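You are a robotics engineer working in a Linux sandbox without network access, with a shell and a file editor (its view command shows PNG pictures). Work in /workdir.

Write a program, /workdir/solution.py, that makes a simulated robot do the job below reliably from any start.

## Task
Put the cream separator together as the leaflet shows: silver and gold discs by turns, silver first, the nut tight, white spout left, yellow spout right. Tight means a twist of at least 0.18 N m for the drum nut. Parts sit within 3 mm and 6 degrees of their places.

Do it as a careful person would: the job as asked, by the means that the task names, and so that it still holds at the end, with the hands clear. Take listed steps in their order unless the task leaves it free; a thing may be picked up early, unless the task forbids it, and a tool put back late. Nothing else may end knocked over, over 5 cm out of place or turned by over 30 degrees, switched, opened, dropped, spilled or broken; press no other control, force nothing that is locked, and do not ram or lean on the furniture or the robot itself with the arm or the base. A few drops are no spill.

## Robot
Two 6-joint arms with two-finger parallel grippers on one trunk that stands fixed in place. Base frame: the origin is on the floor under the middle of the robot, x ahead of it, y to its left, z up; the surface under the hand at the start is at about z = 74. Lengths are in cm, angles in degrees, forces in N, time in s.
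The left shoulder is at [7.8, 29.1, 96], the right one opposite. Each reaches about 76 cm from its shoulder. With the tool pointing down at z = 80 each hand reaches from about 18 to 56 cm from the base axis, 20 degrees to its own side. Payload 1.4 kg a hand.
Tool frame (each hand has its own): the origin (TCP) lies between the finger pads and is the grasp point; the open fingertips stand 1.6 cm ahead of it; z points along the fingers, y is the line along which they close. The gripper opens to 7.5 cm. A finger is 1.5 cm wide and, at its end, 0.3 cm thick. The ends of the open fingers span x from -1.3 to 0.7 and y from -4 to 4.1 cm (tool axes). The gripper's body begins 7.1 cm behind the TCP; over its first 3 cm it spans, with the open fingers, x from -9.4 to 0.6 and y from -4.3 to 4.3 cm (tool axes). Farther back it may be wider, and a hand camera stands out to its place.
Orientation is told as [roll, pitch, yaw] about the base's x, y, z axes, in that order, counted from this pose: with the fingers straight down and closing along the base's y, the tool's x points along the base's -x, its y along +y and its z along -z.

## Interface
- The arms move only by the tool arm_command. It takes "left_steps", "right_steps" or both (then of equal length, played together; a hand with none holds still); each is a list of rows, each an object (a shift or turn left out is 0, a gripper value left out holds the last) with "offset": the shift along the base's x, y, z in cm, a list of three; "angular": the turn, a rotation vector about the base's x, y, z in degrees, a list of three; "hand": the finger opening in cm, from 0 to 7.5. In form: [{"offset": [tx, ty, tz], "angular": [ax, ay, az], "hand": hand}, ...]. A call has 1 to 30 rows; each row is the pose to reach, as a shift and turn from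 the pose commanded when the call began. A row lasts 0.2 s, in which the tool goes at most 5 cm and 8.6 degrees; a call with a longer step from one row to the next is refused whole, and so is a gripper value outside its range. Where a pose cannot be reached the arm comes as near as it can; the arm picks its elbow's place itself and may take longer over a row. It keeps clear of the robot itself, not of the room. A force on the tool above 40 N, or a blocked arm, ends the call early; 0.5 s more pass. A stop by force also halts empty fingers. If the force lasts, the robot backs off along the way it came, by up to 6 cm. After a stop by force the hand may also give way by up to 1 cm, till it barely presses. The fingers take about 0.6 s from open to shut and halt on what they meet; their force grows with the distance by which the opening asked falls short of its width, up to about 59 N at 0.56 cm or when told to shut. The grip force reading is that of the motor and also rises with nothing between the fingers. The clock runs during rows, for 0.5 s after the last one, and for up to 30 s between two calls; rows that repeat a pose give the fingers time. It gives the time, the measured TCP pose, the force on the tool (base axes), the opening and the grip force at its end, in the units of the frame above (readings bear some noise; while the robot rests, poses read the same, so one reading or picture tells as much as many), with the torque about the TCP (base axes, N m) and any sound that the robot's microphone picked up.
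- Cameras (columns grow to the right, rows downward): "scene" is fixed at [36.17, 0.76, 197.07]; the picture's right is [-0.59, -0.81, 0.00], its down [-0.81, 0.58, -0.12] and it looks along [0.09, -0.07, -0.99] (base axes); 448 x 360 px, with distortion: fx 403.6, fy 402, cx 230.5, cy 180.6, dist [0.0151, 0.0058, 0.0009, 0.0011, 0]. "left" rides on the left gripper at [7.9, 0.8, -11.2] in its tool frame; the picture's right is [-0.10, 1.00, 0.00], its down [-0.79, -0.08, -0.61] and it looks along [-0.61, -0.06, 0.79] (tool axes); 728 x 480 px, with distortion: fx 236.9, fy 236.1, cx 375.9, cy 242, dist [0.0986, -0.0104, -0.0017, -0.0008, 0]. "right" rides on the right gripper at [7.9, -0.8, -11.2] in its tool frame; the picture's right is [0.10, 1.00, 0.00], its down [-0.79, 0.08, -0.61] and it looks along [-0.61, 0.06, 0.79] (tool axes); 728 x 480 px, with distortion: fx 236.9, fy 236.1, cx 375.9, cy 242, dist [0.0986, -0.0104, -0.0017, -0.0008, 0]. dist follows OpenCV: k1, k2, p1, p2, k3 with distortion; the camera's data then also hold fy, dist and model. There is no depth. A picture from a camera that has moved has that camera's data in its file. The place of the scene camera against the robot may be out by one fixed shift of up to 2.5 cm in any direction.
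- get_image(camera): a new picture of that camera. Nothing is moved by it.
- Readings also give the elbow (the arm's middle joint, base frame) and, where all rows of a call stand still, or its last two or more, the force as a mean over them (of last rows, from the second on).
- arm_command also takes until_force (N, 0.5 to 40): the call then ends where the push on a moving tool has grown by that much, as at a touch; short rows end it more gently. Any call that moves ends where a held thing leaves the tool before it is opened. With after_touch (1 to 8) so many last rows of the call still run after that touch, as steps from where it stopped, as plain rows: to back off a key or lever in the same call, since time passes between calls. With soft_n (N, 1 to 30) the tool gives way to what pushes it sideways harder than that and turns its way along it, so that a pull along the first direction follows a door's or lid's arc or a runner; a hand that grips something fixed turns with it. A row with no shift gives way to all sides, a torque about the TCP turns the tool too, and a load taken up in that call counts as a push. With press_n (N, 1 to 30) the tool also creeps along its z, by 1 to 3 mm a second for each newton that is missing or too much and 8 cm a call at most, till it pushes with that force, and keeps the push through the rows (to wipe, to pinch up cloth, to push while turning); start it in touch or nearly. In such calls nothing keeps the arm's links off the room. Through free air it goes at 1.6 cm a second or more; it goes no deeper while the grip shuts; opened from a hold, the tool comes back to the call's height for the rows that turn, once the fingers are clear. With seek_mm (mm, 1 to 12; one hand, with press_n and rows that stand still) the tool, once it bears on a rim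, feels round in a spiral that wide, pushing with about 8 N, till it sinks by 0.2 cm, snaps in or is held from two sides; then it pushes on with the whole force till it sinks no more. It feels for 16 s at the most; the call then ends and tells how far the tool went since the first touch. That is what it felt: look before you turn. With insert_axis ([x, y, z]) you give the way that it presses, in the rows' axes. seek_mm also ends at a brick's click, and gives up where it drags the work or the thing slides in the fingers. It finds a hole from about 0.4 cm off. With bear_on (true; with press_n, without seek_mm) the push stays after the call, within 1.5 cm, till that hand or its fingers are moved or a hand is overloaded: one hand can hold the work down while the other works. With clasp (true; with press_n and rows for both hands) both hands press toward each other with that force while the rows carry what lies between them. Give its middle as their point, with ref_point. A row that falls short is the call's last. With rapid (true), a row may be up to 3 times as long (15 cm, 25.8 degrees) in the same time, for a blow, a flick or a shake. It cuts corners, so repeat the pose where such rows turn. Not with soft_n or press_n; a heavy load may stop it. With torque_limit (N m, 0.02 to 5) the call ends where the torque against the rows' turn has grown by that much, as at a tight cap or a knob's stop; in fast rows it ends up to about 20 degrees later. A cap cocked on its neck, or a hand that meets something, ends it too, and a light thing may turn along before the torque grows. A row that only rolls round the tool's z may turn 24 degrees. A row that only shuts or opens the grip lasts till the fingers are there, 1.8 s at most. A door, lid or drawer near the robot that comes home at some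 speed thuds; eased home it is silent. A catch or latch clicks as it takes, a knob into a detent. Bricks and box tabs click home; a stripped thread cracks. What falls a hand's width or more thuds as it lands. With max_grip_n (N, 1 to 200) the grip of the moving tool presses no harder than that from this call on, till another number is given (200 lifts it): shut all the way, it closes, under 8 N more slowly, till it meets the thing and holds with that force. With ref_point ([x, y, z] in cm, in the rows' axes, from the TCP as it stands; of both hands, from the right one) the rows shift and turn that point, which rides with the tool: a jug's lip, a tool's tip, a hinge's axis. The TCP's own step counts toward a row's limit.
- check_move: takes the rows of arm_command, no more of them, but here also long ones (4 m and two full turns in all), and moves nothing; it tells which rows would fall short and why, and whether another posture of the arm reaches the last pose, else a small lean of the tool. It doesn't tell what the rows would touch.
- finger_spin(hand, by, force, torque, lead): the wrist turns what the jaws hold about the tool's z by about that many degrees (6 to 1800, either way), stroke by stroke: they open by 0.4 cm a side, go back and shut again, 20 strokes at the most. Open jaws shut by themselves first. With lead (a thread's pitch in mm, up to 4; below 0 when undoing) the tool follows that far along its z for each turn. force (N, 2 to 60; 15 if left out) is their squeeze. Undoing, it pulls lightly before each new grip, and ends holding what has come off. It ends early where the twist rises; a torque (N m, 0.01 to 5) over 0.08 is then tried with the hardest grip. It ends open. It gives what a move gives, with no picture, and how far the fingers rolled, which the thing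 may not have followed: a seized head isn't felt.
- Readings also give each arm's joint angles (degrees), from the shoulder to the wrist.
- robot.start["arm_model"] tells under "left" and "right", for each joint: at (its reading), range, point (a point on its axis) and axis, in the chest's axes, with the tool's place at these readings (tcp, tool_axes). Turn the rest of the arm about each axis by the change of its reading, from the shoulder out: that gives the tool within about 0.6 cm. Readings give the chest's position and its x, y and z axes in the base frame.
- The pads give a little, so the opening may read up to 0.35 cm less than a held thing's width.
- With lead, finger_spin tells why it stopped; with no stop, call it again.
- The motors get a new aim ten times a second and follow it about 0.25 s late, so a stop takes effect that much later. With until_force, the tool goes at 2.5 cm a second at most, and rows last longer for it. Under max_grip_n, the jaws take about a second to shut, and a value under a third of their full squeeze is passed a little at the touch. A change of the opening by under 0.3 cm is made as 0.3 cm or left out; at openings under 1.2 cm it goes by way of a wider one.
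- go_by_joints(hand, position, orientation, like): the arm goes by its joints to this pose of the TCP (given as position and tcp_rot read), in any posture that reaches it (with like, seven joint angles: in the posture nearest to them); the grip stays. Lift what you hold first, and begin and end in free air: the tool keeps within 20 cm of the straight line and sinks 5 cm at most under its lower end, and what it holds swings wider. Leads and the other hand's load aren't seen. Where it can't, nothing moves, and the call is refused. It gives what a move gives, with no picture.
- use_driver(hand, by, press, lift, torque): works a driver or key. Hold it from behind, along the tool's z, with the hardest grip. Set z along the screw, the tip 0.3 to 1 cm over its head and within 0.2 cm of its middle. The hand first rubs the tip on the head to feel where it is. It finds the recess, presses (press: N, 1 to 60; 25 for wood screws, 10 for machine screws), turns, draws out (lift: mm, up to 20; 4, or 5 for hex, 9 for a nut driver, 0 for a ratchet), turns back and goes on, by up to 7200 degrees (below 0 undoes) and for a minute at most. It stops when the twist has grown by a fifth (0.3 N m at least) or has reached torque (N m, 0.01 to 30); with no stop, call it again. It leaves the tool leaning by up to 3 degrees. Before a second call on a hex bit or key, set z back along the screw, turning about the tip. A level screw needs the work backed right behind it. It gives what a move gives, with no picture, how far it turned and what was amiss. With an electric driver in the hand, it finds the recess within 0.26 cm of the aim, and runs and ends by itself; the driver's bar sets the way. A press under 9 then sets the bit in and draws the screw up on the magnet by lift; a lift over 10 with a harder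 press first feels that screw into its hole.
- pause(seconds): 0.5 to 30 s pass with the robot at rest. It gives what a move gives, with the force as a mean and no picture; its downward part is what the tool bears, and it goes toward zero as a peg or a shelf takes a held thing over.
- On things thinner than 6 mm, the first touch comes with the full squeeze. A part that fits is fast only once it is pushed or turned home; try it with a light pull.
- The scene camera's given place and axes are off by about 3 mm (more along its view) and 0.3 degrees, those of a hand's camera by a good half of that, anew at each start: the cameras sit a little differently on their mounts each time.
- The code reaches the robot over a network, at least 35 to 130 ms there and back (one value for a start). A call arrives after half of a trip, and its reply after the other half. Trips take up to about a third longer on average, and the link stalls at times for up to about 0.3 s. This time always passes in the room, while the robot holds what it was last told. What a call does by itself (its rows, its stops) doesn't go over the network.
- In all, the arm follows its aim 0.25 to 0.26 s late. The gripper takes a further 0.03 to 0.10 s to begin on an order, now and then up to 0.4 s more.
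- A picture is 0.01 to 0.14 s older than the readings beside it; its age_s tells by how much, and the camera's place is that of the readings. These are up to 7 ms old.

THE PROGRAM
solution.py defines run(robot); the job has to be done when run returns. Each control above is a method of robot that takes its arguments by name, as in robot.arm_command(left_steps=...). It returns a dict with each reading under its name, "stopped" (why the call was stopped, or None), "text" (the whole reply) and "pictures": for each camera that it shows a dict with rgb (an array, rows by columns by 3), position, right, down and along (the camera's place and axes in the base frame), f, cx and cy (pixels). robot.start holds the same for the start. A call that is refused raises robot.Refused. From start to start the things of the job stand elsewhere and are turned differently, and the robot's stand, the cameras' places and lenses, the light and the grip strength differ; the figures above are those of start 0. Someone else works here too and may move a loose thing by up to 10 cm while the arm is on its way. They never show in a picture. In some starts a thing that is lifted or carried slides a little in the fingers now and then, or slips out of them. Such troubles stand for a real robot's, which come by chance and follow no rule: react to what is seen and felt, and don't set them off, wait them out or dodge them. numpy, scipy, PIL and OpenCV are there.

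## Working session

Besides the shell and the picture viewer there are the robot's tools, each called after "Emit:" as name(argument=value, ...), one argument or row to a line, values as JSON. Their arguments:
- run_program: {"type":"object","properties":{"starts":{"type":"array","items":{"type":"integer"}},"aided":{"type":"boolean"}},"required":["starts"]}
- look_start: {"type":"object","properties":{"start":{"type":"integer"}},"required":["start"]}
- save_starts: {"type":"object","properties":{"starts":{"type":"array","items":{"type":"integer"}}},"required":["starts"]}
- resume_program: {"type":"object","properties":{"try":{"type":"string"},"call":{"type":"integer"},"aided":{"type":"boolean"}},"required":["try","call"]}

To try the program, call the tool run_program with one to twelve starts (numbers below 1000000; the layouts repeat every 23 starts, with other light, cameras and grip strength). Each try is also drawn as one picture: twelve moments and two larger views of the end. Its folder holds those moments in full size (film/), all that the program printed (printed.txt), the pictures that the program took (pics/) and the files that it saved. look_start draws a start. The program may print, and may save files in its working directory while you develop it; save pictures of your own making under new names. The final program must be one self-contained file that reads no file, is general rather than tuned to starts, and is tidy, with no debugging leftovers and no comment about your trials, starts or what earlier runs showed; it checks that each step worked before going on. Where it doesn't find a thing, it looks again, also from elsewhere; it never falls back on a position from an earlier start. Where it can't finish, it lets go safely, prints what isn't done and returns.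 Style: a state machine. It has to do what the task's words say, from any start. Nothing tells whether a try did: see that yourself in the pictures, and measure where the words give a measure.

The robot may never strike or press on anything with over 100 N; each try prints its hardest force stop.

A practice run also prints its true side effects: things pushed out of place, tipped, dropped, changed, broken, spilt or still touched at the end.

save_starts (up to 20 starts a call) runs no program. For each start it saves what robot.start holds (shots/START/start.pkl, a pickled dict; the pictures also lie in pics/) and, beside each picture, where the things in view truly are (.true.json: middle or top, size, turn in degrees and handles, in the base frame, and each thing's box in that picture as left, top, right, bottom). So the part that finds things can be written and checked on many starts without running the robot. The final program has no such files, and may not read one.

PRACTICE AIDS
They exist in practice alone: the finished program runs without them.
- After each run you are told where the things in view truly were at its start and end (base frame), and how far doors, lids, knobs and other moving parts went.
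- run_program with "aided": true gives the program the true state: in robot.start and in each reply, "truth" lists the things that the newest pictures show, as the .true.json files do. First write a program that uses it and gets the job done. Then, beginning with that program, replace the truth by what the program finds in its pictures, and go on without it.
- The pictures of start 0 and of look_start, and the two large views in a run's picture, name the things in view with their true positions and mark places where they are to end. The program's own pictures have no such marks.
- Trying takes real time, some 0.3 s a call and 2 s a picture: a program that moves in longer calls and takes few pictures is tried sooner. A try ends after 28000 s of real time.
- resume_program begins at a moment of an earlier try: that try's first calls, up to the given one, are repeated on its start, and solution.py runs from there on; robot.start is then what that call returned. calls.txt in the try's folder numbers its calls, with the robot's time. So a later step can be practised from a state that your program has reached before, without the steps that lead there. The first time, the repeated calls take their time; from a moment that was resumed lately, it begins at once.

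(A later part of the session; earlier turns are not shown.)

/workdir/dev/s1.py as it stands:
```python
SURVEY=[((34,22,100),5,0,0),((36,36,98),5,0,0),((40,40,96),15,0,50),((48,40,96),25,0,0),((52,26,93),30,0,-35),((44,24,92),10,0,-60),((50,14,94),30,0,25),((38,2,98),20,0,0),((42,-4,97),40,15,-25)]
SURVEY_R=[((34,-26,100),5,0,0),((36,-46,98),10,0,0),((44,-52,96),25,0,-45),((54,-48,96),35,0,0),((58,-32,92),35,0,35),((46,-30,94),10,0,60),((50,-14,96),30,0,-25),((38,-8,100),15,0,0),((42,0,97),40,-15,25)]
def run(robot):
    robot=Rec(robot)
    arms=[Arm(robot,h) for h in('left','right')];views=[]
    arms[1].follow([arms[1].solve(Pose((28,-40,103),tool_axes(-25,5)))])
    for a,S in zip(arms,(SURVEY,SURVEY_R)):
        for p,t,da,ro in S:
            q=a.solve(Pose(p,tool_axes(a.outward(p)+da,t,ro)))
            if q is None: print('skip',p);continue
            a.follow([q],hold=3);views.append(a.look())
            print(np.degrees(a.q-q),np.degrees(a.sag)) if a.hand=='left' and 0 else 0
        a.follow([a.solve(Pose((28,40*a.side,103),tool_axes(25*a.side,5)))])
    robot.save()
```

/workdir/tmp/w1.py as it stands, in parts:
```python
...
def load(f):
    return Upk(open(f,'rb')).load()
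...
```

```bash
cd /workdir && sed -n 341,680p src/60_job.py
```

```text
            pull *= min(1, 13 / (np.linalg.norm(pull) + 1e-6))
            lift = np.clip(lift + 0.5 * (arm.force[2] + 5), 0, 20)
        arm.glide(self.stand.pose * hold, 0.6)
        note('by hand', self.stand.pose.p, self.stand.pose.yaw, level=1)

    # ---- states: moving a part

    def reach_for(self, arm, thing, grip):
        """Brings the open fingers round a thing, looking at it on the way."""
        self.travel(arm, arm.solve(backed(thing.pose * grip, BACK_OFF), 2.5))
        arm.grip(PINCHES[thing.kind].opening)
        for back, reach in ((2.8, 1.2), (0, 0)):
            fit = refit(arm.look(), thing, self.things(), spread(0.6, 0.15, 1.5, 2), reach, True)
            if not fit:
                raise self.lose(thing, "isn't where it was")
            note('  seen', thing.kind, fit.pose.p - thing.pose.p, 'm %.2f' % fit.match, 'lean %.1f' % angle_between(fit.pose.axis, UP), level=1)
            thing.pose = fit.pose
            if back:
                arm.settle(backed(thing.pose * grip, back), 0.15)
        stopped = arm.glide(thing.pose * grip, 0.8, until_force=14)
        miss = arm.pose.p - (thing.pose * grip).p
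        note('  at grip', miss, stopped, level=1)
        if stopped or np.linalg.norm(miss) > 0.5:
            raise Trouble(f"the fingers didn't get round the {thing.kind}")

    def pick(self):
        """Takes the part and lifts it."""
        arm, thing, grip = self.plan
        note('pick', thing.kind, arm.hand, thing.pose.p, 'tilt', angle_between(-UP, grip.axis), '' if self.step.bases else 'ASIDE', level=1)
        pinch = PINCHES[thing.kind]
        self.reach_for(arm, thing, grip)
        hold = arm.pose.inverse() * thing.pose
        arm.grip(0, pinch.force)
        note('  width', arm.opening, level=1)
        if not max(pinch.width - 0.45, 0.1) < arm.opening < pinch.width + (0.9 if pinch.offset else 0.25):
            raise Trouble(f"the fingers shut to {arm.opening:.1f} cm on the {thing.kind}")
        self.loose.remove(thing)
        arm.load, arm.hold, self.misses = thing, hold.shifted([0, grip.inverse().p[1] - hold.p[1], 0]), 0
        self.lift(arm)
        self.sight_load(arm.look())
        return self.carry

    def lift(self, arm):
        """Raises the part straight up, clear of the pegs or of the stack."""
        place = self.stand.pose.inverse()((arm.pose * arm.hold).p)
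        clear = STEPS[len(self.stack) - 1].entry + HOVER if np.hypot(*place[:2]) < 4 else LIFT + max(REST[arm.load.kind], TRAY) - TABLE
        if place[2] < clear:
            arm.move(arm.pose.shifted((clear - place[2]) * UP), 0.7)
            arm.move(arm.pose.shifted(0.3 * UP), hold=2)

    def tool_for(self, height):
        """The tool's pose that holds the part on the axis at some height."""
        return self.axis * Pose(self.trim + UP * height, spin(self.turn)) * self.arm.hold.inverse()

    def carry(self):
        """Brings the part over its place."""
        arm, step = self.arm, self.step
        if step.bases:
            self.axis = self.stand.pose
        setting = plan_setting(arm, step, arm.hold, self.axis, self.bodies())
        if not setting:
            raise Trouble(f"the {step.kind} can't be set down as it is held")
        self.turn, self.trim = setting[1], np.zeros(3)
        self.travel(arm, arm.solve(self.tool_for(step.entry + HOVER), 2.5))
        return self.line_up if step.bases else self.lower

    def sight(self, reach=0.0):
        """The pose of the part in the hand from the stack's axis, by one picture."""
        view = self.arm.look()
        self.sight_load(view)
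        hiders = [self.arm.load.body]
        axis = self.sight_stack(view, self.step.bases, hiders, reach) or self.sight_stack(view, self.step.bases, hiders, 3.0)
        if not axis:
            raise Trouble("the stack isn't where it was")
        self.axis = axis
        return axis.inverse() * self.arm.load.pose

    def aim(self, height, reach=0.0):
        """Corrects the hand until the part is seen on the stack's axis."""
        for attempt in range(4):
            seen = self.sight(0.0 if attempt else reach)
            note('  lined', seen.p - UP * height, 'lean', angle_between(UP, seen.axis), level=1)
            self.arm.settle(self.tool_for(height), point=self.arm.hold.p)
            if np.hypot(*seen.p[:2]) < 0.3 and angle_between(UP, seen.axis) < 2.5:
                return

    def line_up(self):
        """Lines the part up over the stack; after misses, a little to one side."""
        if self.misses > 4:
            raise Trouble(f"the {self.step.kind} doesn't go onto its seat")
        self.trim = 0.15 * (self.misses > (0 if self.step.twist else 1)) * level(140 * self.misses)
        self.aim(self.step.entry + HOVER, 0.7)
        return self.start_thread if self.step.twist else self.lower

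    def descend(self, height, end, stride):
        """Lowers the part between two heights till it bears on something. Returns the height that it got to."""
        arm, reached = self.arm, height
        for height in np.linspace(height, end, int(np.ceil((height - end) / stride)) + 1)[1:]:
            arm.move(self.tool_for(height), 0.5)
            reached = (self.axis.inverse() * arm.pose)(arm.hold.p)[2]
            note('  low %.2f' % height, (self.axis.inverse() * arm.pose)(arm.hold.p), arm.force, level=1)
            if arm.force[2] > 6 - WEIGHTS.get(self.step.kind, 0) / 2 or reached - height > 0.8:
                break
        return reached

    def lower(self):
        """Lowers the part onto its seat, and makes sure that it hasn't caught on the way."""
        step = self.step
        height, near = step.entry + HOVER, step.seat + (step.drop or 1.5)
        if step.drop or step.bases and height > near + 2:
            height = self.descend(height, near, 1.2)
            if height > near + 0.6:
                return self.missed
            if step.drop:
                return self.let_go
            self.aim(near)
        reached = self.descend(height, step.seat + (SLACK if step.play else -0.7), 0.45)
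        note('  felt %.2f' % (reached - step.seat), level=1)
        return self.centre if step.bases else self.let_go

    def centre(self):
        """Looks whether the part is down; one with play is first brought to the middle of its seat."""
        arm, step = self.arm, self.step
        for tries_left in reversed(range(4 if step.play else 1)):
            seen = self.sight()
            high, lean = proud(arm.load.shape, seen, step.seat), angle_between(UP, seen.axis)
            note('lowered', step.kind, seen.p - UP * step.seat, 'proud %.2f lean %.1f' % (high, lean), arm.force, level=1)
            if not tries_left or high > 1 or high < 0.35 and np.hypot(*seen.p[:2]) < 0.12 and lean < 1.5:
                break
            if tries_left < 3:
                self.trim -= 0.7 * seen.p * [1, 1, 0]
            arm.move(self.tool_for(step.seat + SLACK), 0.5, hold=1)
        return self.let_go if high < 0.45 and lean < 3 + 3 * (not step.play) else self.missed

    def missed(self):
        """Raises a part that has caught on a rim, to try again."""
        note('MISSED', self.step.kind, self.misses)
        self.misses += 1
        self.lift(self.arm)
        return self.line_up

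    def start_thread(self):
        """Feels the nut onto the spindle and gives it its first twist."""
        arm, step = self.arm, self.step
        arm.move(self.tool_for(step.entry + 0.2), 0.5)
        sunk = arm.seek()
        felt = (self.axis.inverse() * arm.pose)(arm.hold.p)
        note('  seek', sunk, felt, level=1)
        if not (0.3 < sunk < 0.9 and felt[2] < step.seat + 0.35 or felt[2] < step.seat + 0.05):
            return self.missed
        self.turn -= step.twist
        self.trim = felt * [1, 1, 0]
        arm.move(self.tool_for(felt[2] - 0.1), 1.0)
        return self.let_go

    def let_go(self):
        """Opens the fingers and draws the hand back."""
        arm, thing, step = self.arm, self.arm.load, self.step
        arm.follow([arm.q])
        thing.pose = (self.stand.pose if step.bases else self.axis) * Pose(UP * step.seat, spin(self.turn))
        arm.load = None
        (self.stack if step.bases else self.loose).append(thing)
        arm.grip(min(PINCHES[thing.kind].width + 1.2, 7.5))
        self.withdraw(arm)
        return self.check if step.bases else self.choose

    def check(self):
        """Looks whether the part sits where it belongs, from up to three places; if it doesn't, it is taken again."""
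        arm, thing, step = self.arm, self.stack[-1], self.step
        good, bad = [], []
        for swing in (None, -30, 30):
            with suppress(NoWay):
                fit, seen = self.sight_top(arm.look() if swing is None else self.view_of(arm, thing, swing=swing), step)
                off = 0 if step.turn is None else wrap(seen.yaw - step.turn, thing.shape.period)
                note('placed', thing.kind, seen.p - UP * step.seat, 'lean %.1f off %.1f m %.2f w %.0f' % (angle_between(UP, seen.axis), off, fit.match, fit.weight), level=1)
                sits = proud(thing.shape, seen, step.seat) < 0.4 and np.hypot(*seen.p[:2]) < 0.45 and angle_between(UP, seen.axis) < 5
                if fit.match > 0.45:
                    (good if sits and abs(off) < (3.5 if step.turn else 12) else bad).append(seen)
            if len(good) >= step.looks:
                break
        if len(good) >= step.looks or good and not bad:
            shift = np.mean([seen.p for seen in good], 0) * [0.8, 0.8, 0] * step.play
            thing.pose = self.stand.pose * Pose(shift + UP * step.seat, spin(good[-1].yaw))
            return self.choose
        if not bad:
            raise self.lose(thing, "doesn't show on the stack")
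        thing.pose = self.stand.pose * bad[-1]
        self.loose.append(self.stack.pop())
        raise Trouble(f"the {thing.kind} doesn't sit right")

    # ---- states: screwing the nut down

    def nut_tool(self, azimuth, over=0.0):
        """The tool's pose for a grip on the nut."""
        arm, tilt, _ = self.plan
        return self.axis * Pose(UP * (self.nut_height + over)) * grip_pose(PINCHES["nut"], azimuth, tilt, 1)

    @property
    def nut_height(self):
        return self.stack[-1].pose.p[2] - self.stand.pose.p[2]

    def sight_nut(self, reach=0.0):
        """Measures where the spindle is, and how far down the nut is on it."""
        view, nut = self.arm.look(), self.stack[-1]
        self.axis = self.sight_stack(view, ("hood",), reach=reach)
        if not self.axis:
            raise Trouble("the drum isn't where it was")
        guess = self.axis * self.stand.pose.inverse() * nut.pose
        fit = Fit(view, [(nut.shape, Pose())], guess, spread(0.04, 0.3, 0.5), [t.body for t in self.stack[:-1]])
        if fit.match > 0.45:
            nut.pose = self.stand.pose * Pose(UP * max(self.axis.inverse()(fit.pose.p)[2], NUT_SEAT))
        note('  nut', self.axis.inverse()(fit.pose.p), fit.match, level=1)

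    def reach_nut(self):
        """Brings the open fingers of the hand that can turn it best round the nut."""
        self.axis = self.stand.pose
        self.plan = plan_turning(self.arms, self.axis, self.bodies(self.stack[-1]))
        if not self.plan:
            raise Trouble("no hand can turn the nut")
        arm, tilt, azimuths = self.plan
        note('turning', arm.hand, tilt, azimuths[0], azimuths[-1], level=1)
        self.travel(arm, arm.solve(self.nut_tool(azimuths[0], 2.5), 2.5))
        arm.grip(PINCHES["nut"].opening)
        self.sight_nut(0.8)
        arm.settle(self.nut_tool(azimuths[0], 1.6))
        return self.run_down

    def sweep(self, azimuths):
        """Turns the hand about the spindle."""
        tools = [self.nut_tool(azimuth) for azimuth in azimuths]
        stopped = self.arm.follow([q for a, b in zip([self.arm.pose] + tools, tools) for q in self.arm.line(b, a)[-1:]], 4.0, hold=1)
        if stopped:
            raise Trouble(f"the hand was stopped at the nut: {stopped}")

    def grip_nut(self, force):
        arm, _, azimuths = self.plan
        self.sight_nut()
        arm.settle(self.nut_tool(azimuths[0]))
        arm.grip(0, force)
        if abs(arm.opening - PINCHES["nut"].width + 0.05) > 0.3:
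            raise Trouble(f"the fingers shut to {arm.opening:.1f} cm on the nut")

    def loose_nut(self):
        """Lets the nut go, and takes the hand back for the next stroke."""
        arm, _, azimuths = self.plan
        arm.follow([arm.q])
        arm.grip(PINCHES["nut"].opening)
        self.sweep([a for a in azimuths[::-1] if wrap(a - (self.axis.inverse() * arm.pose).yaw + 180) > 0] or azimuths[:1])

    def run_down(self):
        """One stroke with a light grip, which slides on the nut once it bears on the hood."""
        arm, _, azimuths = self.plan
        if len(self.twists) * (azimuths[0] - azimuths[-1]) > 12 * 360:
            raise self.lose(self.stack[-1], "doesn't run down its thread")
        self.grip_nut(22)
        self.sweep(azimuths[1:])
        twist = arm.torque[2]
        note('  stroke', len(self.twists), 'T %.2f h %.2f' % (twist, self.nut_height), arm.force, arm.opening, level=1)
        bears = len(self.twists) > 1 and twist > np.median(self.twists) + 0.12
        self.twists.append(twist)
        self.loose_nut()
        return self.tighten if bears or self.nut_height < NUT_SEAT + 0.03 else self.run_down

    def tighten(self):
        """One stroke in small steps with the hardest grip, till the twist is well over what is asked."""
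        arm, _, azimuths = self.plan
        self.grip_nut(200)
        azimuth, twist = azimuths[0], 0.0
        while azimuth > azimuths[-1] and twist < NUT_TORQUE:
            azimuth -= 2 if twist > 0.1 else 5
            self.sweep([azimuth])
            twist = arm.torque[2] - np.median(self.twists)
            note('  tighten', azimuth, twist, arm.force, arm.opening, level=1)
        self.loose_nut()
        if twist < NUT_TORQUE:
            return self.run_down
        self.sight_nut()
        if self.nut_height > NUT_SEAT + 0.3:
            raise Trouble("the nut is stiff before it is down")
        note('tight', len(self.twists), 'strokes, free %.2f, twist %.2f, h %.2f' % (np.median(self.twists), twist, self.nut_height))
        self.tight = True
        self.withdraw(arm)
        return self.choose

    # ---- states: troubles and the end

    def recover(self):
        """After a trouble: puts down what the hand still holds, or else opens it and gets it clear."""
        arm = self.arm
        if arm and arm.holds():
            return self.put_aside if self.troubles[len(self.stack)] < PATIENCE + 3 else self.set_down
        if arm and arm.load:
            arm.load.pose = arm.pose * arm.hold
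            self.lost.append(arm.load)
            arm.load = None
        if arm:
            arm.follow([arm.q])
            arm.grip(min(arm.opening + 1.5, 7.5))
            if gap(arm.balls(arm.q), self.bodies()) < 2.5:
                self.withdraw(arm)
        return self.choose

    def put_aside(self):
        """Takes the part in the hand to a free place, to be gripped anew."""
        arm, thing = self.arm, self.arm.load
        self.lift(arm)
        self.step, self.misses = aside(thing.kind), 0
        for self.axis in self.free_spots(thing):
            if plan_setting(arm, self.step, arm.hold, self.axis, self.bodies()):
                return self.carry
        return self.set_down

    def set_down(self):
        """Lowers the part just as it is held till it touches, and lets it go."""
        arm, thing = self.arm, self.arm.load
        height = placed(thing.shape.balls, arm.pose * arm.hold)[:, 2].min() - TABLE
        arm.glide(arm.pose.shifted(-(height + 0.5) * UP), 0.7, until_force=7)
        thing.pose, arm.load = arm.pose * arm.hold, None
        self.lost.append(thing)
        return self.recover

    def finish(self):
        """Takes the hands clear."""
        if self.arm:
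            self.park(self.arm)
        return self.report

    def report(self):
        """Says what isn't done."""
        left = [step.kind for step in STEPS[max(len(self.stack) - 1, 0):]] + ["tightening the nut"] * (not self.tight)
        print("Not done: " + ", ".join(left) if left else "The cream separator is put together.")
        return None


def run(robot):
    Job(robot).run()
```

```bash
cd /workdir && cat dev/rec.py dev/lib.py dev/pic.py tmp/s1.py; ls runs shots | head -120
```

```text
import pickle, time, os, sys, glob, traceback, types
np.set_printoptions(suppress=True, linewidth=200, precision=2)
LOG=open('log.txt','w')
def note(*a,level=0):
    s=' '.join('%.2f'%x if isinstance(x,float) else str(x) for x in a)
    LOG.write('%d %s\n'%(len(REC.log)+REC.base,s));LOG.flush()
    if level==0: print(s)
class Rec:
    """dev only: records calls and pictures"""
    def __init__(s, robot):
        s.r=robot; s.start=robot.start; s.Refused=robot.Refused; s.log=[]; s.pics=[]; s.last=robot.start; s.base=0
    def __getattr__(s, name):
        def f(**k):
            r=getattr(s.r,name)(**k)
            if 'left_position' in r: s.last=r
            s.log.append((name,k,{a:b for a,b in r.items() if a!='pictures'}))
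            if name=='get_image': s.pics.append(dict(cam=k['camera'],pic=r['pictures'][k['camera']],truth=r.get('truth'),call=len(s.log)+s.base,read={a:b for a,b in s.last.items() if a not in('pictures','truth')}))
            return r
        return f
    def save(s, **more):
        pickle.dump(dict(log=s.log,pics=s.pics,start=s.start,**more),open('data.pkl','wb'))
class Pk(pickle.Pickler):
    def persistent_id(s,o):
        if o is REC: return 'robot'
        if isinstance(o,type) and o.__name__ in CLASSES: return 'c:'+o.__name__
        if isinstance(o,Shape):
            for k,v in SHAPES.items():
                if v is o: return 's:'+k
            for k,v in HOLDERS.items():
                if v is o: return 'h:'+k
class Upk(pickle.Unpickler):
    def persistent_load(s,i):
        return REC if i=='robot' else globals()[i[2:]] if i[0]=='c' else (SHAPES if i[0]=='s' else HOLDERS)[i[2:]]
CLASSES=('Job','Arm','Thing','Pose','View','Floor','Fit','Trace','Sighting','Step','Pinch')
_look=Arm.look
def look(self):
    v=_look(self);p=REC.pics[-1];p.update(pose=(v.pose.p,v.pose.R),tool=(self.pose.p,self.pose.R),opening=self.opening,state=JOB.state.__name__,n=len(JOB.stack),
        things=[(t.kind,t.pose.p,t.pose.R) for t in JOB.things()],held=self.load and (self.load.kind,self.hold.p,self.hold.R));v.index=len(REC.pics)-1
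    return v
Arm.look=look
_fit=Fit.__init__
def fitinit(self,view,group,*a,**k):
    _fit(self,view,group,*a,**k)
    if hasattr(view,'index') and JOB.state.__name__!='survey': REC.pics[view.index].setdefault('fits',[]).append((round(self.match,2),np.vstack([t.pixels for t in self.traces]).astype(np.float32)))
Fit.__init__=fitinit
_send=Arm.send
LAG=[]
def send(self,path,*a,**k):
    r=_send(self,path,*a,**k)
    if self.load and not r and JOB.state.__name__ in('carry','line_up'):
        tool,pts,ax=self.chain(self.q);LAG.append((self.load.kind,np.cross(ax,(tool*self.hold)(self.load.shape.middle)-pts)[:,2]/100/STIFFNESS,self.sent-self.q))
    return r
Arm.send=send
RESUME=None;STOP=None;HOOK=None
def run(robot):
    global REC,JOB
    REC=Rec(robot)
    if RESUME:
        f=glob.glob('/workdir/runs/%s*/ck_%d.pkl'%RESUME)[0];JOB=Upk(open(f,'rb')).load();REC.base=RESUME[1]
    else: JOB=Job(REC)
    job=JOB
    if HOOK: HOOK(job)
    _set=Job.__setattr__
    def setter(self,k,v):
        _set(self,k,v)
        if k=='state' and v:
            n=len(REC.log)+REC.base;Pk(open('ck_%d.pkl'%n,'wb')).dump(self);note('STATE',v.__name__,len(self.stack),'pic',len(REC.pics),level=1)
            if STOP and STOP(self): _set(self,k,None)
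    Job.__setattr__=setter
    try: job.run()
    except Exception: print(traceback.format_exc()[-900:])
    REC.save(lag=LAG);print('calls',len(REC.log),'pics',len(REC.pics),'cpu %.0f'%time.process_time())
import pickle,json,sys,glob,time,os
for f in sorted(glob.glob('/workdir/src/*.py')): exec(compile(open(f).read(),f,'exec'))
np.set_printoptions(suppress=True,linewidth=200,precision=2)
NAMES={'cream separator stand':'stand','drum foot':'foot','silver cone disc':'silver','gold cone disc':'gold','blue neck disc':'neck','drum hood':'hood','white milk spout':'white','yellow cream spout':'yellow','float chamber':'chamber'}
def conv(t):
    k=NAMES[t['name']];p=np.array(t['centre'],float);p[2]=t['foot_top_z'][0];y=t['yaw']
    if k=='white': y+=180
    if k=='stand': y+=90
    if k in('white','yellow'): p-=3.85*level(y)
    if k=='stand': p-=3.0*level(y)
    return [k,Pose(p,spin(y)),t]
def truth(s):
    T={}
    for c in ['scene','left','right']:
        for t in json.load(open(f'/workdir/shots/{s}/pics/000_{c}.true.json'))['things']: T[tuple(t['centre'])]=t
    return [conv(t) for t in T.values()]
def loadviews(run):
    d=pickle.load(open(run+'/data.pkl','rb'));V=[]
    for p in d['pics']:
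        h=p['cam'];v=View(p['pic'],h if h!='scene' else None,p['read'].get(h+'_grip_width'));v.hand=h;v.read=p['read'];v.given=v.pose;V.append(v)
    return V,d
def aimed(v,X,rad,S,traces=(),gam=0.7):
    C=v.pose.p;d=np.array(X)-C;D=np.linalg.norm(d);z=d/D
    x=unit(np.cross(z,UP));y=np.cross(z,x)
    g=(np.arange(S)-S/2+.5)/(S/2)*rad/D;a,b=np.meshgrid(g,g)
    m=v.project(C+z+a[...,None]*x+b[...,None]*y).astype(np.float32)
    im=cv2.remap(v.rgb[:,:,::-1].copy(),m,None,cv2.INTER_CUBIC);im=(255*(im/255.)**gam).astype(np.uint8)
    for P in traces:
        c=(P-C)@np.array([x,y,z]).T;uv=c[:,:2]/c[:,2:]*D/rad*S/2+S/2-.5
        for u in uv: cv2.circle(im,(int(u[0]*8),int(u[1]*8)),7,(255,0,255),-1,cv2.LINE_AA,3)
    return im
def sheet(ims,cols=4,name='/workdir/tmp/a.png'):
    ims=list(ims);cols=min(cols,len(ims))
    while len(ims)%cols: ims.append(ims[0]*0)
    cv2.imwrite(name,np.vstack([np.hstack(ims[i:i+cols]) for i in range(0,len(ims),cols)]))
def label(im,t): cv2.putText(im,str(t),(4,16),0,0.5,(0,255,0),2);return im
def replay(run,n=None):
    d=pickle.load(open(run+'/data.pkl','rb'))
    class R: start=d['start']
    arms={h:Arm(R,h) for h in('left','right')};V=[]
    for p in d['pics'][:n]:
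        if p['cam']=='scene': V.append(View(p['pic']));continue
        a=arms[p['cam']];R.get_image=staticmethod(lambda camera:{'pictures':{camera:p['pic']}});a.opening=p['read'][a.hand+'_grip_width'];a.q=a.joints(a.read_pose(p['read']));V.append(a.look());V[-1].read=p['read'];V[-1].truth=p['truth']
    return list(arms.values()),V,d
_src=open('/workdir/src/40_survey.py').read()
_c=_src[_src.index('def calibrate'):_src.index('def refit')].replace('def calibrate','def anchored').replace("            add(columns_of[thing], np.eye(6)","""            if hasattr(thing,'true'):
                off[:2]=(thing.pose.p-thing.true.p)[:2];firm[:2]=.06**-2
                if thing.kind not in('gold','silver','hood','stand','foot'): firm[:3]=[10,10,1]
            elif thing.kind in('bowl','plug'): firm[2]=1
            add(columns_of[thing], np.eye(6)""")
exec(_c)
def attach(T,G):
    for t in T:
        g=min([g for g in G if g[0]==t.kind],key=lambda g:np.linalg.norm(g[1].p-t.pose.p),default=None)
        if g and np.linalg.norm(g[1].p-t.pose.p)<3 and angle_between(UP,t.pose.axis)<3: t.true=g[1]
def geofit(items,shape,fixed=(),blur=1.,free=0.):
    # items (view,pose,hiders); ties equal coordinates; per-item free shift with sd `free`
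    pr=shape.profile;idx={};M=np.array([[idx.setdefault(('r',r),len(idx)),idx.setdefault(('z',z),len(idx))] for r,z,w in pr]);keys=list(idx);n=len(keys)
    H=np.diag([1e8 if k[1]==0 or k in fixed else 100. for k in keys]);g=np.zeros(n);ms=[]
    for v,P,hd in items:
        t=Trace(v,shape,P,2.5*blur+.5,hd)
        if len(t.weights)<15: continue
        ms.append(t.hits()/t.weights.sum())
        G=np.zeros((len(t.weights),n));i0=np.floor(t.places).astype(int);u=t.places-i0;i1=(i0+1)%len(M)
        rad=unit(P.inverse()(t.points)*[1,1,0])@P.R.T;jr=(rad*t.slope).sum(1);jz=t.slope@P.axis;ar=np.arange(len(u))
        for ii,ww in((i0,1-u),(i1,u)): np.add.at(G,(ar,M[ii,0]),ww*jr);np.add.at(G,(ar,M[ii,1]),ww*jz)
        m,w=t.pull(np.zeros(len(u)),blur);w=w/np.maximum(t.weights,.05)*(t.weights>0)/blur**2;J=np.c_[G,t.slope];A=J.T@(J*w[:,None]);b=J.T@(w*m)
        K=A[:n,n:]@np.linalg.inv(A[n:,n:]+np.eye(3)/max(free,1e-4)**2);H+=A[:n,:n]-K@A[n:,:n];g+=b[:n]-K@b[n:]
    x=np.linalg.solve(H,g);pr=pr.copy();pr[:,:2]+=x[M];return Shape(pr,shape.colour),np.mean(ms)
def evidence(items,shape,px=45,pad=.5,zmin=-.7):
    r=np.arange(0.2,shape.radius+pad,1/px);z=np.arange(shape.height+pad,zmin,-1/px);r,z=np.meshgrid(r,z)
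    acc=np.zeros(r.shape);cnt=np.zeros(r.shape)+3
    for v,P,*_ in items:
        gx,gy=(cv2.Sobel(v.tone,cv2.CV_32F,*d,scale=1.5/8) for d in((1,0),(0,1)))
        T=np.dstack([(gx*gx).sum(2),(gx*gy).sum(2),(gy*gy).sum(2)])/((v.tone[...,0]+.3)**2)[...,None]
        wv=(15/np.linalg.norm(v.pose.p-P.p))**2
        for a in np.random.rand()+np.arange(0,6.28,.2):
            c,s=np.cos(a),np.sin(a);X=P(np.dstack([r*c,r*s,z])[::3,::3]);uv=v.project(X)
            t=v.project(X+P.R@[-.02*s,.02*c,0])-uv;t/=np.linalg.norm(t,axis=2,keepdims=True)+1e-9
            ok=v.sees(uv)
            if ok.mean()<.8: continue
            big=lambda m:cv2.warpAffine(m.astype(np.float32),np.array([[3,0,0],[0,3,0.]]),r.shape[::-1],borderMode=cv2.BORDER_REPLICATE)
            uv=big(uv);t=big(t);S=v.lookup(T,uv)
            gn=S[...,0]*t[...,1]**2-2*S[...,1]*t[...,0]*t[...,1]+S[...,2]*t[...,0]**2
            e=np.minimum(np.sqrt(np.maximum(2*gn-S[...,0]-S[...,2],0)),.25);ok=big(ok)
            acc+=wv*e*ok;cnt+=wv*ok
    e=(acc/cnt).astype(np.float32);e=e-0.7*cv2.GaussianBlur(e,(0,0),px/5);im=cv2.cvtColor((255*np.clip(e/e.max(),0,1)**.8).astype(np.uint8),cv2.COLOR_GRAY2BGR)
    f=lambda a,b:(int(round((a-.2)*px)),int(round((shape.height+pad-b)*px)))
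    for a in np.arange(1,shape.radius+pad):
        for b in np.arange(0,shape.height+pad): cv2.circle(im,f(a,b),1,(0,200,0),-1)
    for a,b,w in shape.profile: cv2.circle(im,f(a,b),2,(255,0,255) if w else (255,128,0),-1)
    return im
def padcat(ims):
    H=max(i.shape[0] for i in ims);return np.hstack([np.pad(i,((H-i.shape[0],0),(0,4),(0,0)),constant_values=60) for i in ims])
def rows(R,name='/workdir/tmp/a.png'):
    W=max(r.shape[1] for r in R);cv2.imwrite(name,np.vstack([np.pad(r,((0,0),(0,W-r.shape[1]),(0,0))) for r in R]))
def strip(V):
    for v in V:
        for k in('hues','grain'): v.__dict__.pop(k,None)
        v.likenesses={}
NAMES.update({'drum nut':'nut','red float':'float','milk tank':'bowl','milk stopper':'plug'})
def tthings(T):
    T=T['things'] if isinstance(T,dict) else T
    return [t for t in T or [] if t['name'] in NAMES]
def tbase(t,axis=UP):
    k=NAMES[t['name']];y=t['yaw']+{'white':180,'stand':90}.get(k,0);R=turn_onto(UP,axis)@spin(y)
    c=np.array(t['centre'],float)
    if t['tilt']==0: c[2]=(c[2]+np.mean(t['foot_top_z'])*2)/3
    return k,Pose(c-R@[{'white':3.85,'yellow':3.85,'stand':3.0}.get(k,0),0,t['size'][2]/2],R)
def closeups(*a): return list(stream(*a))
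def stream(runs,states=None):
    for r in runs:
      for f in sorted(glob.glob(f'/workdir/runs/{r}*/data.pkl')):
        d=pickle.load(open(f,'rb'))
        for i,p in enumerate(d['pics']):
            if 'pose' not in p or p['state']=='survey' or (states and p['state'] not in states): continue
            v=View(p['pic'],p['cam'],p['opening']);v.pose=Pose(*p['pose']);v.p=p;v.name=f.split('/')[3][:3]+f.split('/')[3][9:]+':%d'%i;yield v
def load_ck(run,n):
    class U(pickle.Unpickler):
        def persistent_load(s,i): return None if i=='robot' else globals()[i[2:]] if i[0]=='c' else (SHAPES if i[0]=='s' else HOLDERS)[i[2:]]
    return U(open(glob.glob(f'/workdir/runs/{run}*/ck_{n}.pkl')[0],'rb')).load()
def note(*a,level=0): print(*['%.2f'%x if isinstance(x,float) else x for x in a])
import sys,pickle,cv2,numpy as np,glob
# pic.py run idx,.. [scale cols x0,y0,x1,y1] : pictures with fitted traces
d=pickle.load(open(glob.glob('/workdir/runs/'+sys.argv[1]+'*/data.pkl')[0],'rb'))
A=sys.argv+[None]*5
idx=[int(x) for x in A[2].split(',')];sc=float(A[3] or 1);cols=int(A[4] or 2);box=[int(x) for x in (A[5] or '0,0,728,330').split(',')]
ims=[]
for i in idx:
    p=d['pics'][i];im=p['pic']['rgb'][:,:,::-1]
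    if im.shape[1]!=728: im=np.pad(im,((0,120),(0,280),(0,0)))
    im=cv2.resize((255*(im[box[1]:box[3],box[0]:box[2]]/255.)**.8).astype(np.uint8),None,fx=sc,fy=sc,interpolation=cv2.INTER_CUBIC)
    F=p.get('fits',[]) if not A[6] else []
    for (m,px),c in zip(F[-3:],[(255,0,255),(0,255,0),(255,255,0)]):
        for u in (px-box[:2]+.5)*sc-.5: cv2.circle(im,(int(u[0]*8),int(u[1]*8)),7,c,-1,cv2.LINE_AA,3)
    cv2.putText(im,'%d %s %s'%(i,p.get('state',''),[float(f[0]) for f in F[-3:]]),(5,16),0,0.5,(0,255,0),2);ims.append(im)
while len(ims)%cols: ims.append(ims[0]*0)
cv2.imwrite('/workdir/tmp/a.png',np.vstack([np.hstack(ims[i:i+cols]) for i in range(0,len(ims),cols)]))
exec(open('/workdir/dev/lib.py').read())
def survey(run):
    arms,V,d=replay('runs/'+run,18)
    for a in arms: a.find_fingers([v for v in V if v.arm is a])
    t0=time.time();T=work_out(arms,V)
    return arms,V,T,d,time.time()-t0
if __name__=='__main__':
  for run in sys.argv[1:]:
    arms,V,T,d,t=survey(run)
    miss=Counter(COUNTS)-Counter(t.kind for t in T)
    G={}
    for v in V:
        for x in (v.truth or {'things':[]})['things'] if isinstance(v.truth,dict) else v.truth or []:
            if x['name'] in NAMES: G[tuple(x['centre'])]=conv(x)
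    err=[]
    for th in T:
        g=[np.linalg.norm((g[1].p-th.pose.p)[:2]) for g in G.values() if g[0]==th.kind]
        if g: err.append((round(min(g),2),th.kind))
    print(run,'%.0fs'%t,'missing',dict(miss),'err med %.2f'%np.median([e[0] for e in err] or [0]),[(float(e),k) for e,k in sorted(err)[-3:]],'few',[(t.kind,len(t.sightings)) for t in T if len(t.sightings)<3],'lean',[(t.kind,round(angle_between(UP,t.pose.axis))) for t in T if angle_between(UP,t.pose.axis)>3],flush=True)
runs:
002_start1
004_start0
005_start0
006_start0
007_start0
007_start10
007_start2
008_start0
008_start21
008_start25
009_start3
009_start8
010_start0
010_start1
010_start2
010_start3
010_start4
010_start5
011_start0
011_start11
012_start11
013_start11
014_start0
015_start0
016_start0
017_start0
018_start0
019_start0
020_start0
021_start0
022_start0
023_start0
024_start0
025_start0
026_start0
027_start0
028_start0
029_start0
030_start0
031_start0
032_start0
033_start0
033_start1
033_start2
034_start1
035_start13
035_start15
035_start3
035_start4
035_start6
035_start7
036_start13
037_start13
038_start13
039_start13
040_start13

shots:
0
1
10
11
12
13
14
15
16
17
18
19
2
20
21
22
23
24
25
26
27
28
29
3
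30
31
32
33
34
35
36
37
38
39
4
5
6
7
8
9
```

```bash
cd /workdir && python3 -c "
import cv2,numpy as np
ims=[cv2.resize(cv2.imread(f'shots/{s}/pics/000_scene.png'),None,fx=1.7,fy=1.7,interpolation=cv2.INTER_CUBIC) for s in (4,6,7,15)]
cv2.imwrite('tmp/a.png',np.vstack([np.hstack(ims[:2]),np.hstack(ims[2:])]))
"; ls shots/4 shots/4/pics; python3 -c "
import json;d=json.load(open('/workdir/shots/4/pics/000_scene.true.json'));print(len(d['things']));print(d['things'][0]);print([t['name'] for t in d['things']])"
```

```text
shots/4:
pics
start.pkl

shots/4/pics:
000_left.json
000_left.png
000_left.true.json
000_right.json
000_right.png
000_right.true.json
000_scene.json
000_scene.png
000_scene.true.json
16
{'name': 'cream separator stand', 'centre': [55.0, -13.4, 79.9], 'size': [15.0, 21.0, 11.8], 'yaw': -91.0, 'tilt': 0, 'foot_top_z': [74.0, 85.8], 'box': [213, 144, 272, 187]}
['cream separator stand', 'drum foot', 'silver cone disc', 'gold cone disc', 'silver cone disc', 'gold cone disc', 'silver cone disc', 'gold cone disc', 'silver cone disc', 'gold cone disc', 'silver cone disc', 'blue neck disc', 'drum hood', 'white milk spout', 'yellow cream spout', 'float chamber']
```

View /workdir/tmp/a.png

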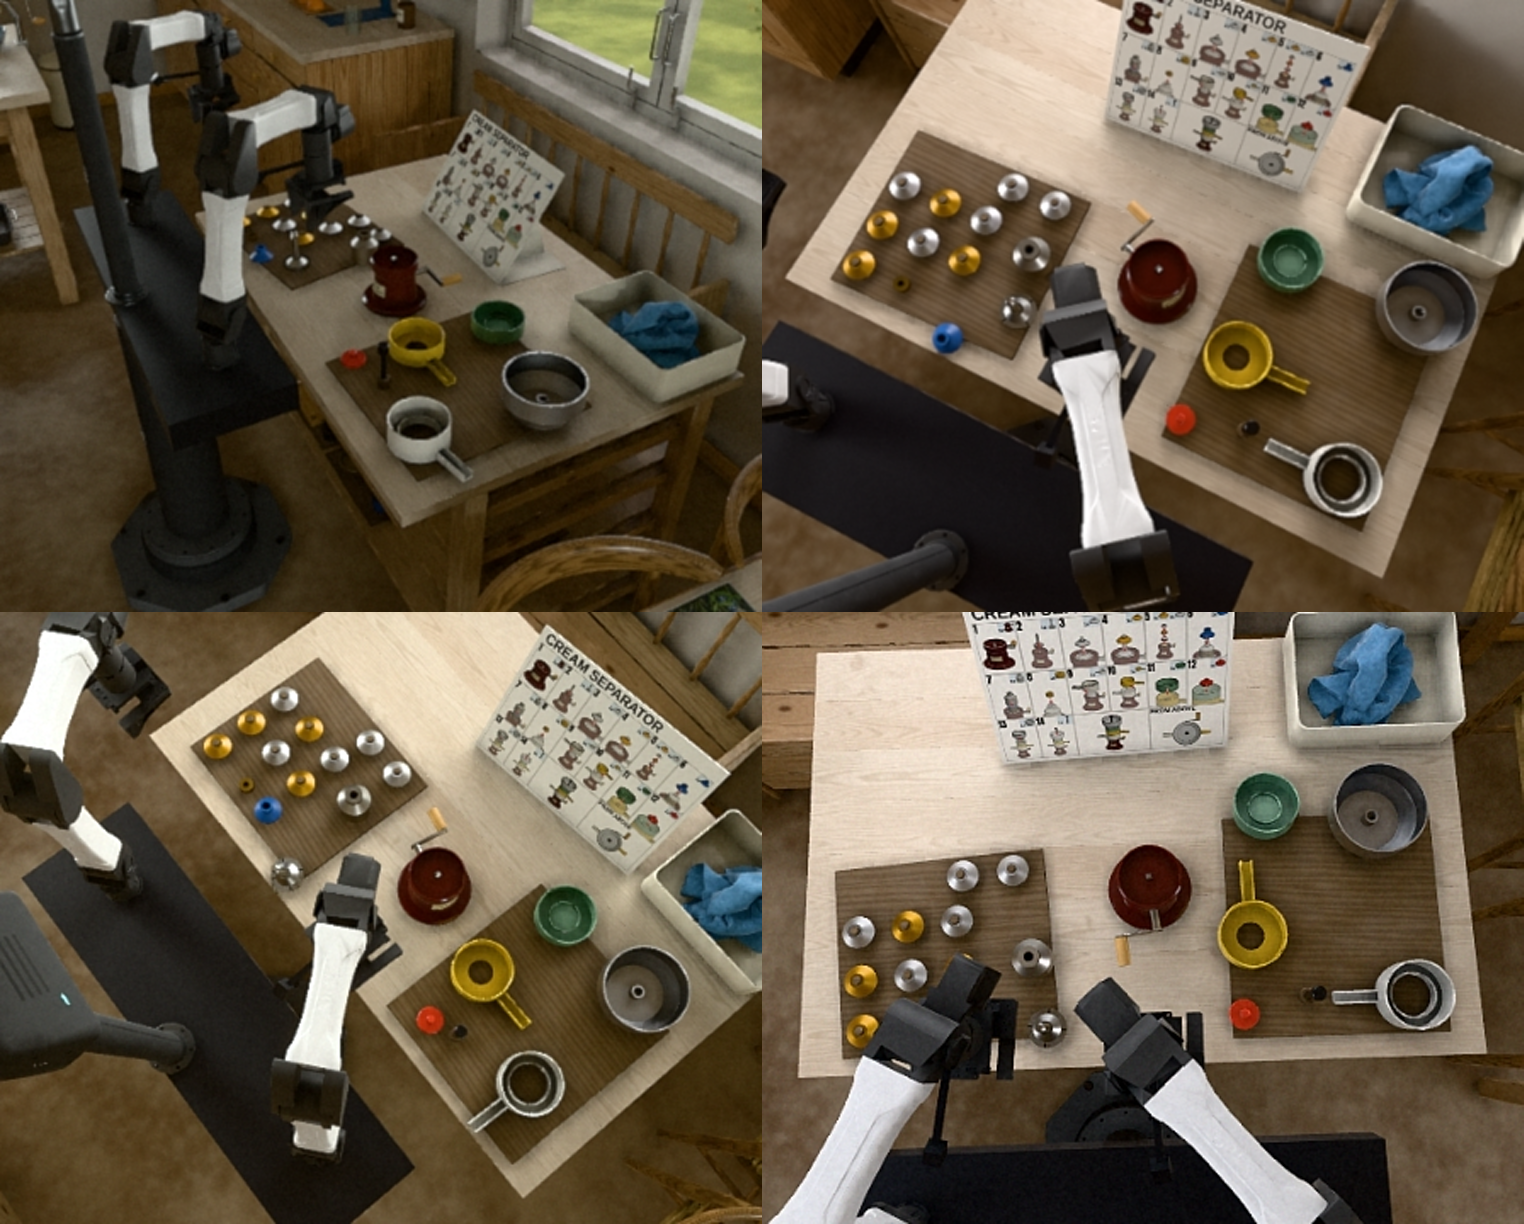

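```bash
cd /workdir && python3 dev/pic.py 035_start6 0,1,2,3,4,5,6,7,8 0.7 3 0,0,728,400 x
```

```text
(no output)
```

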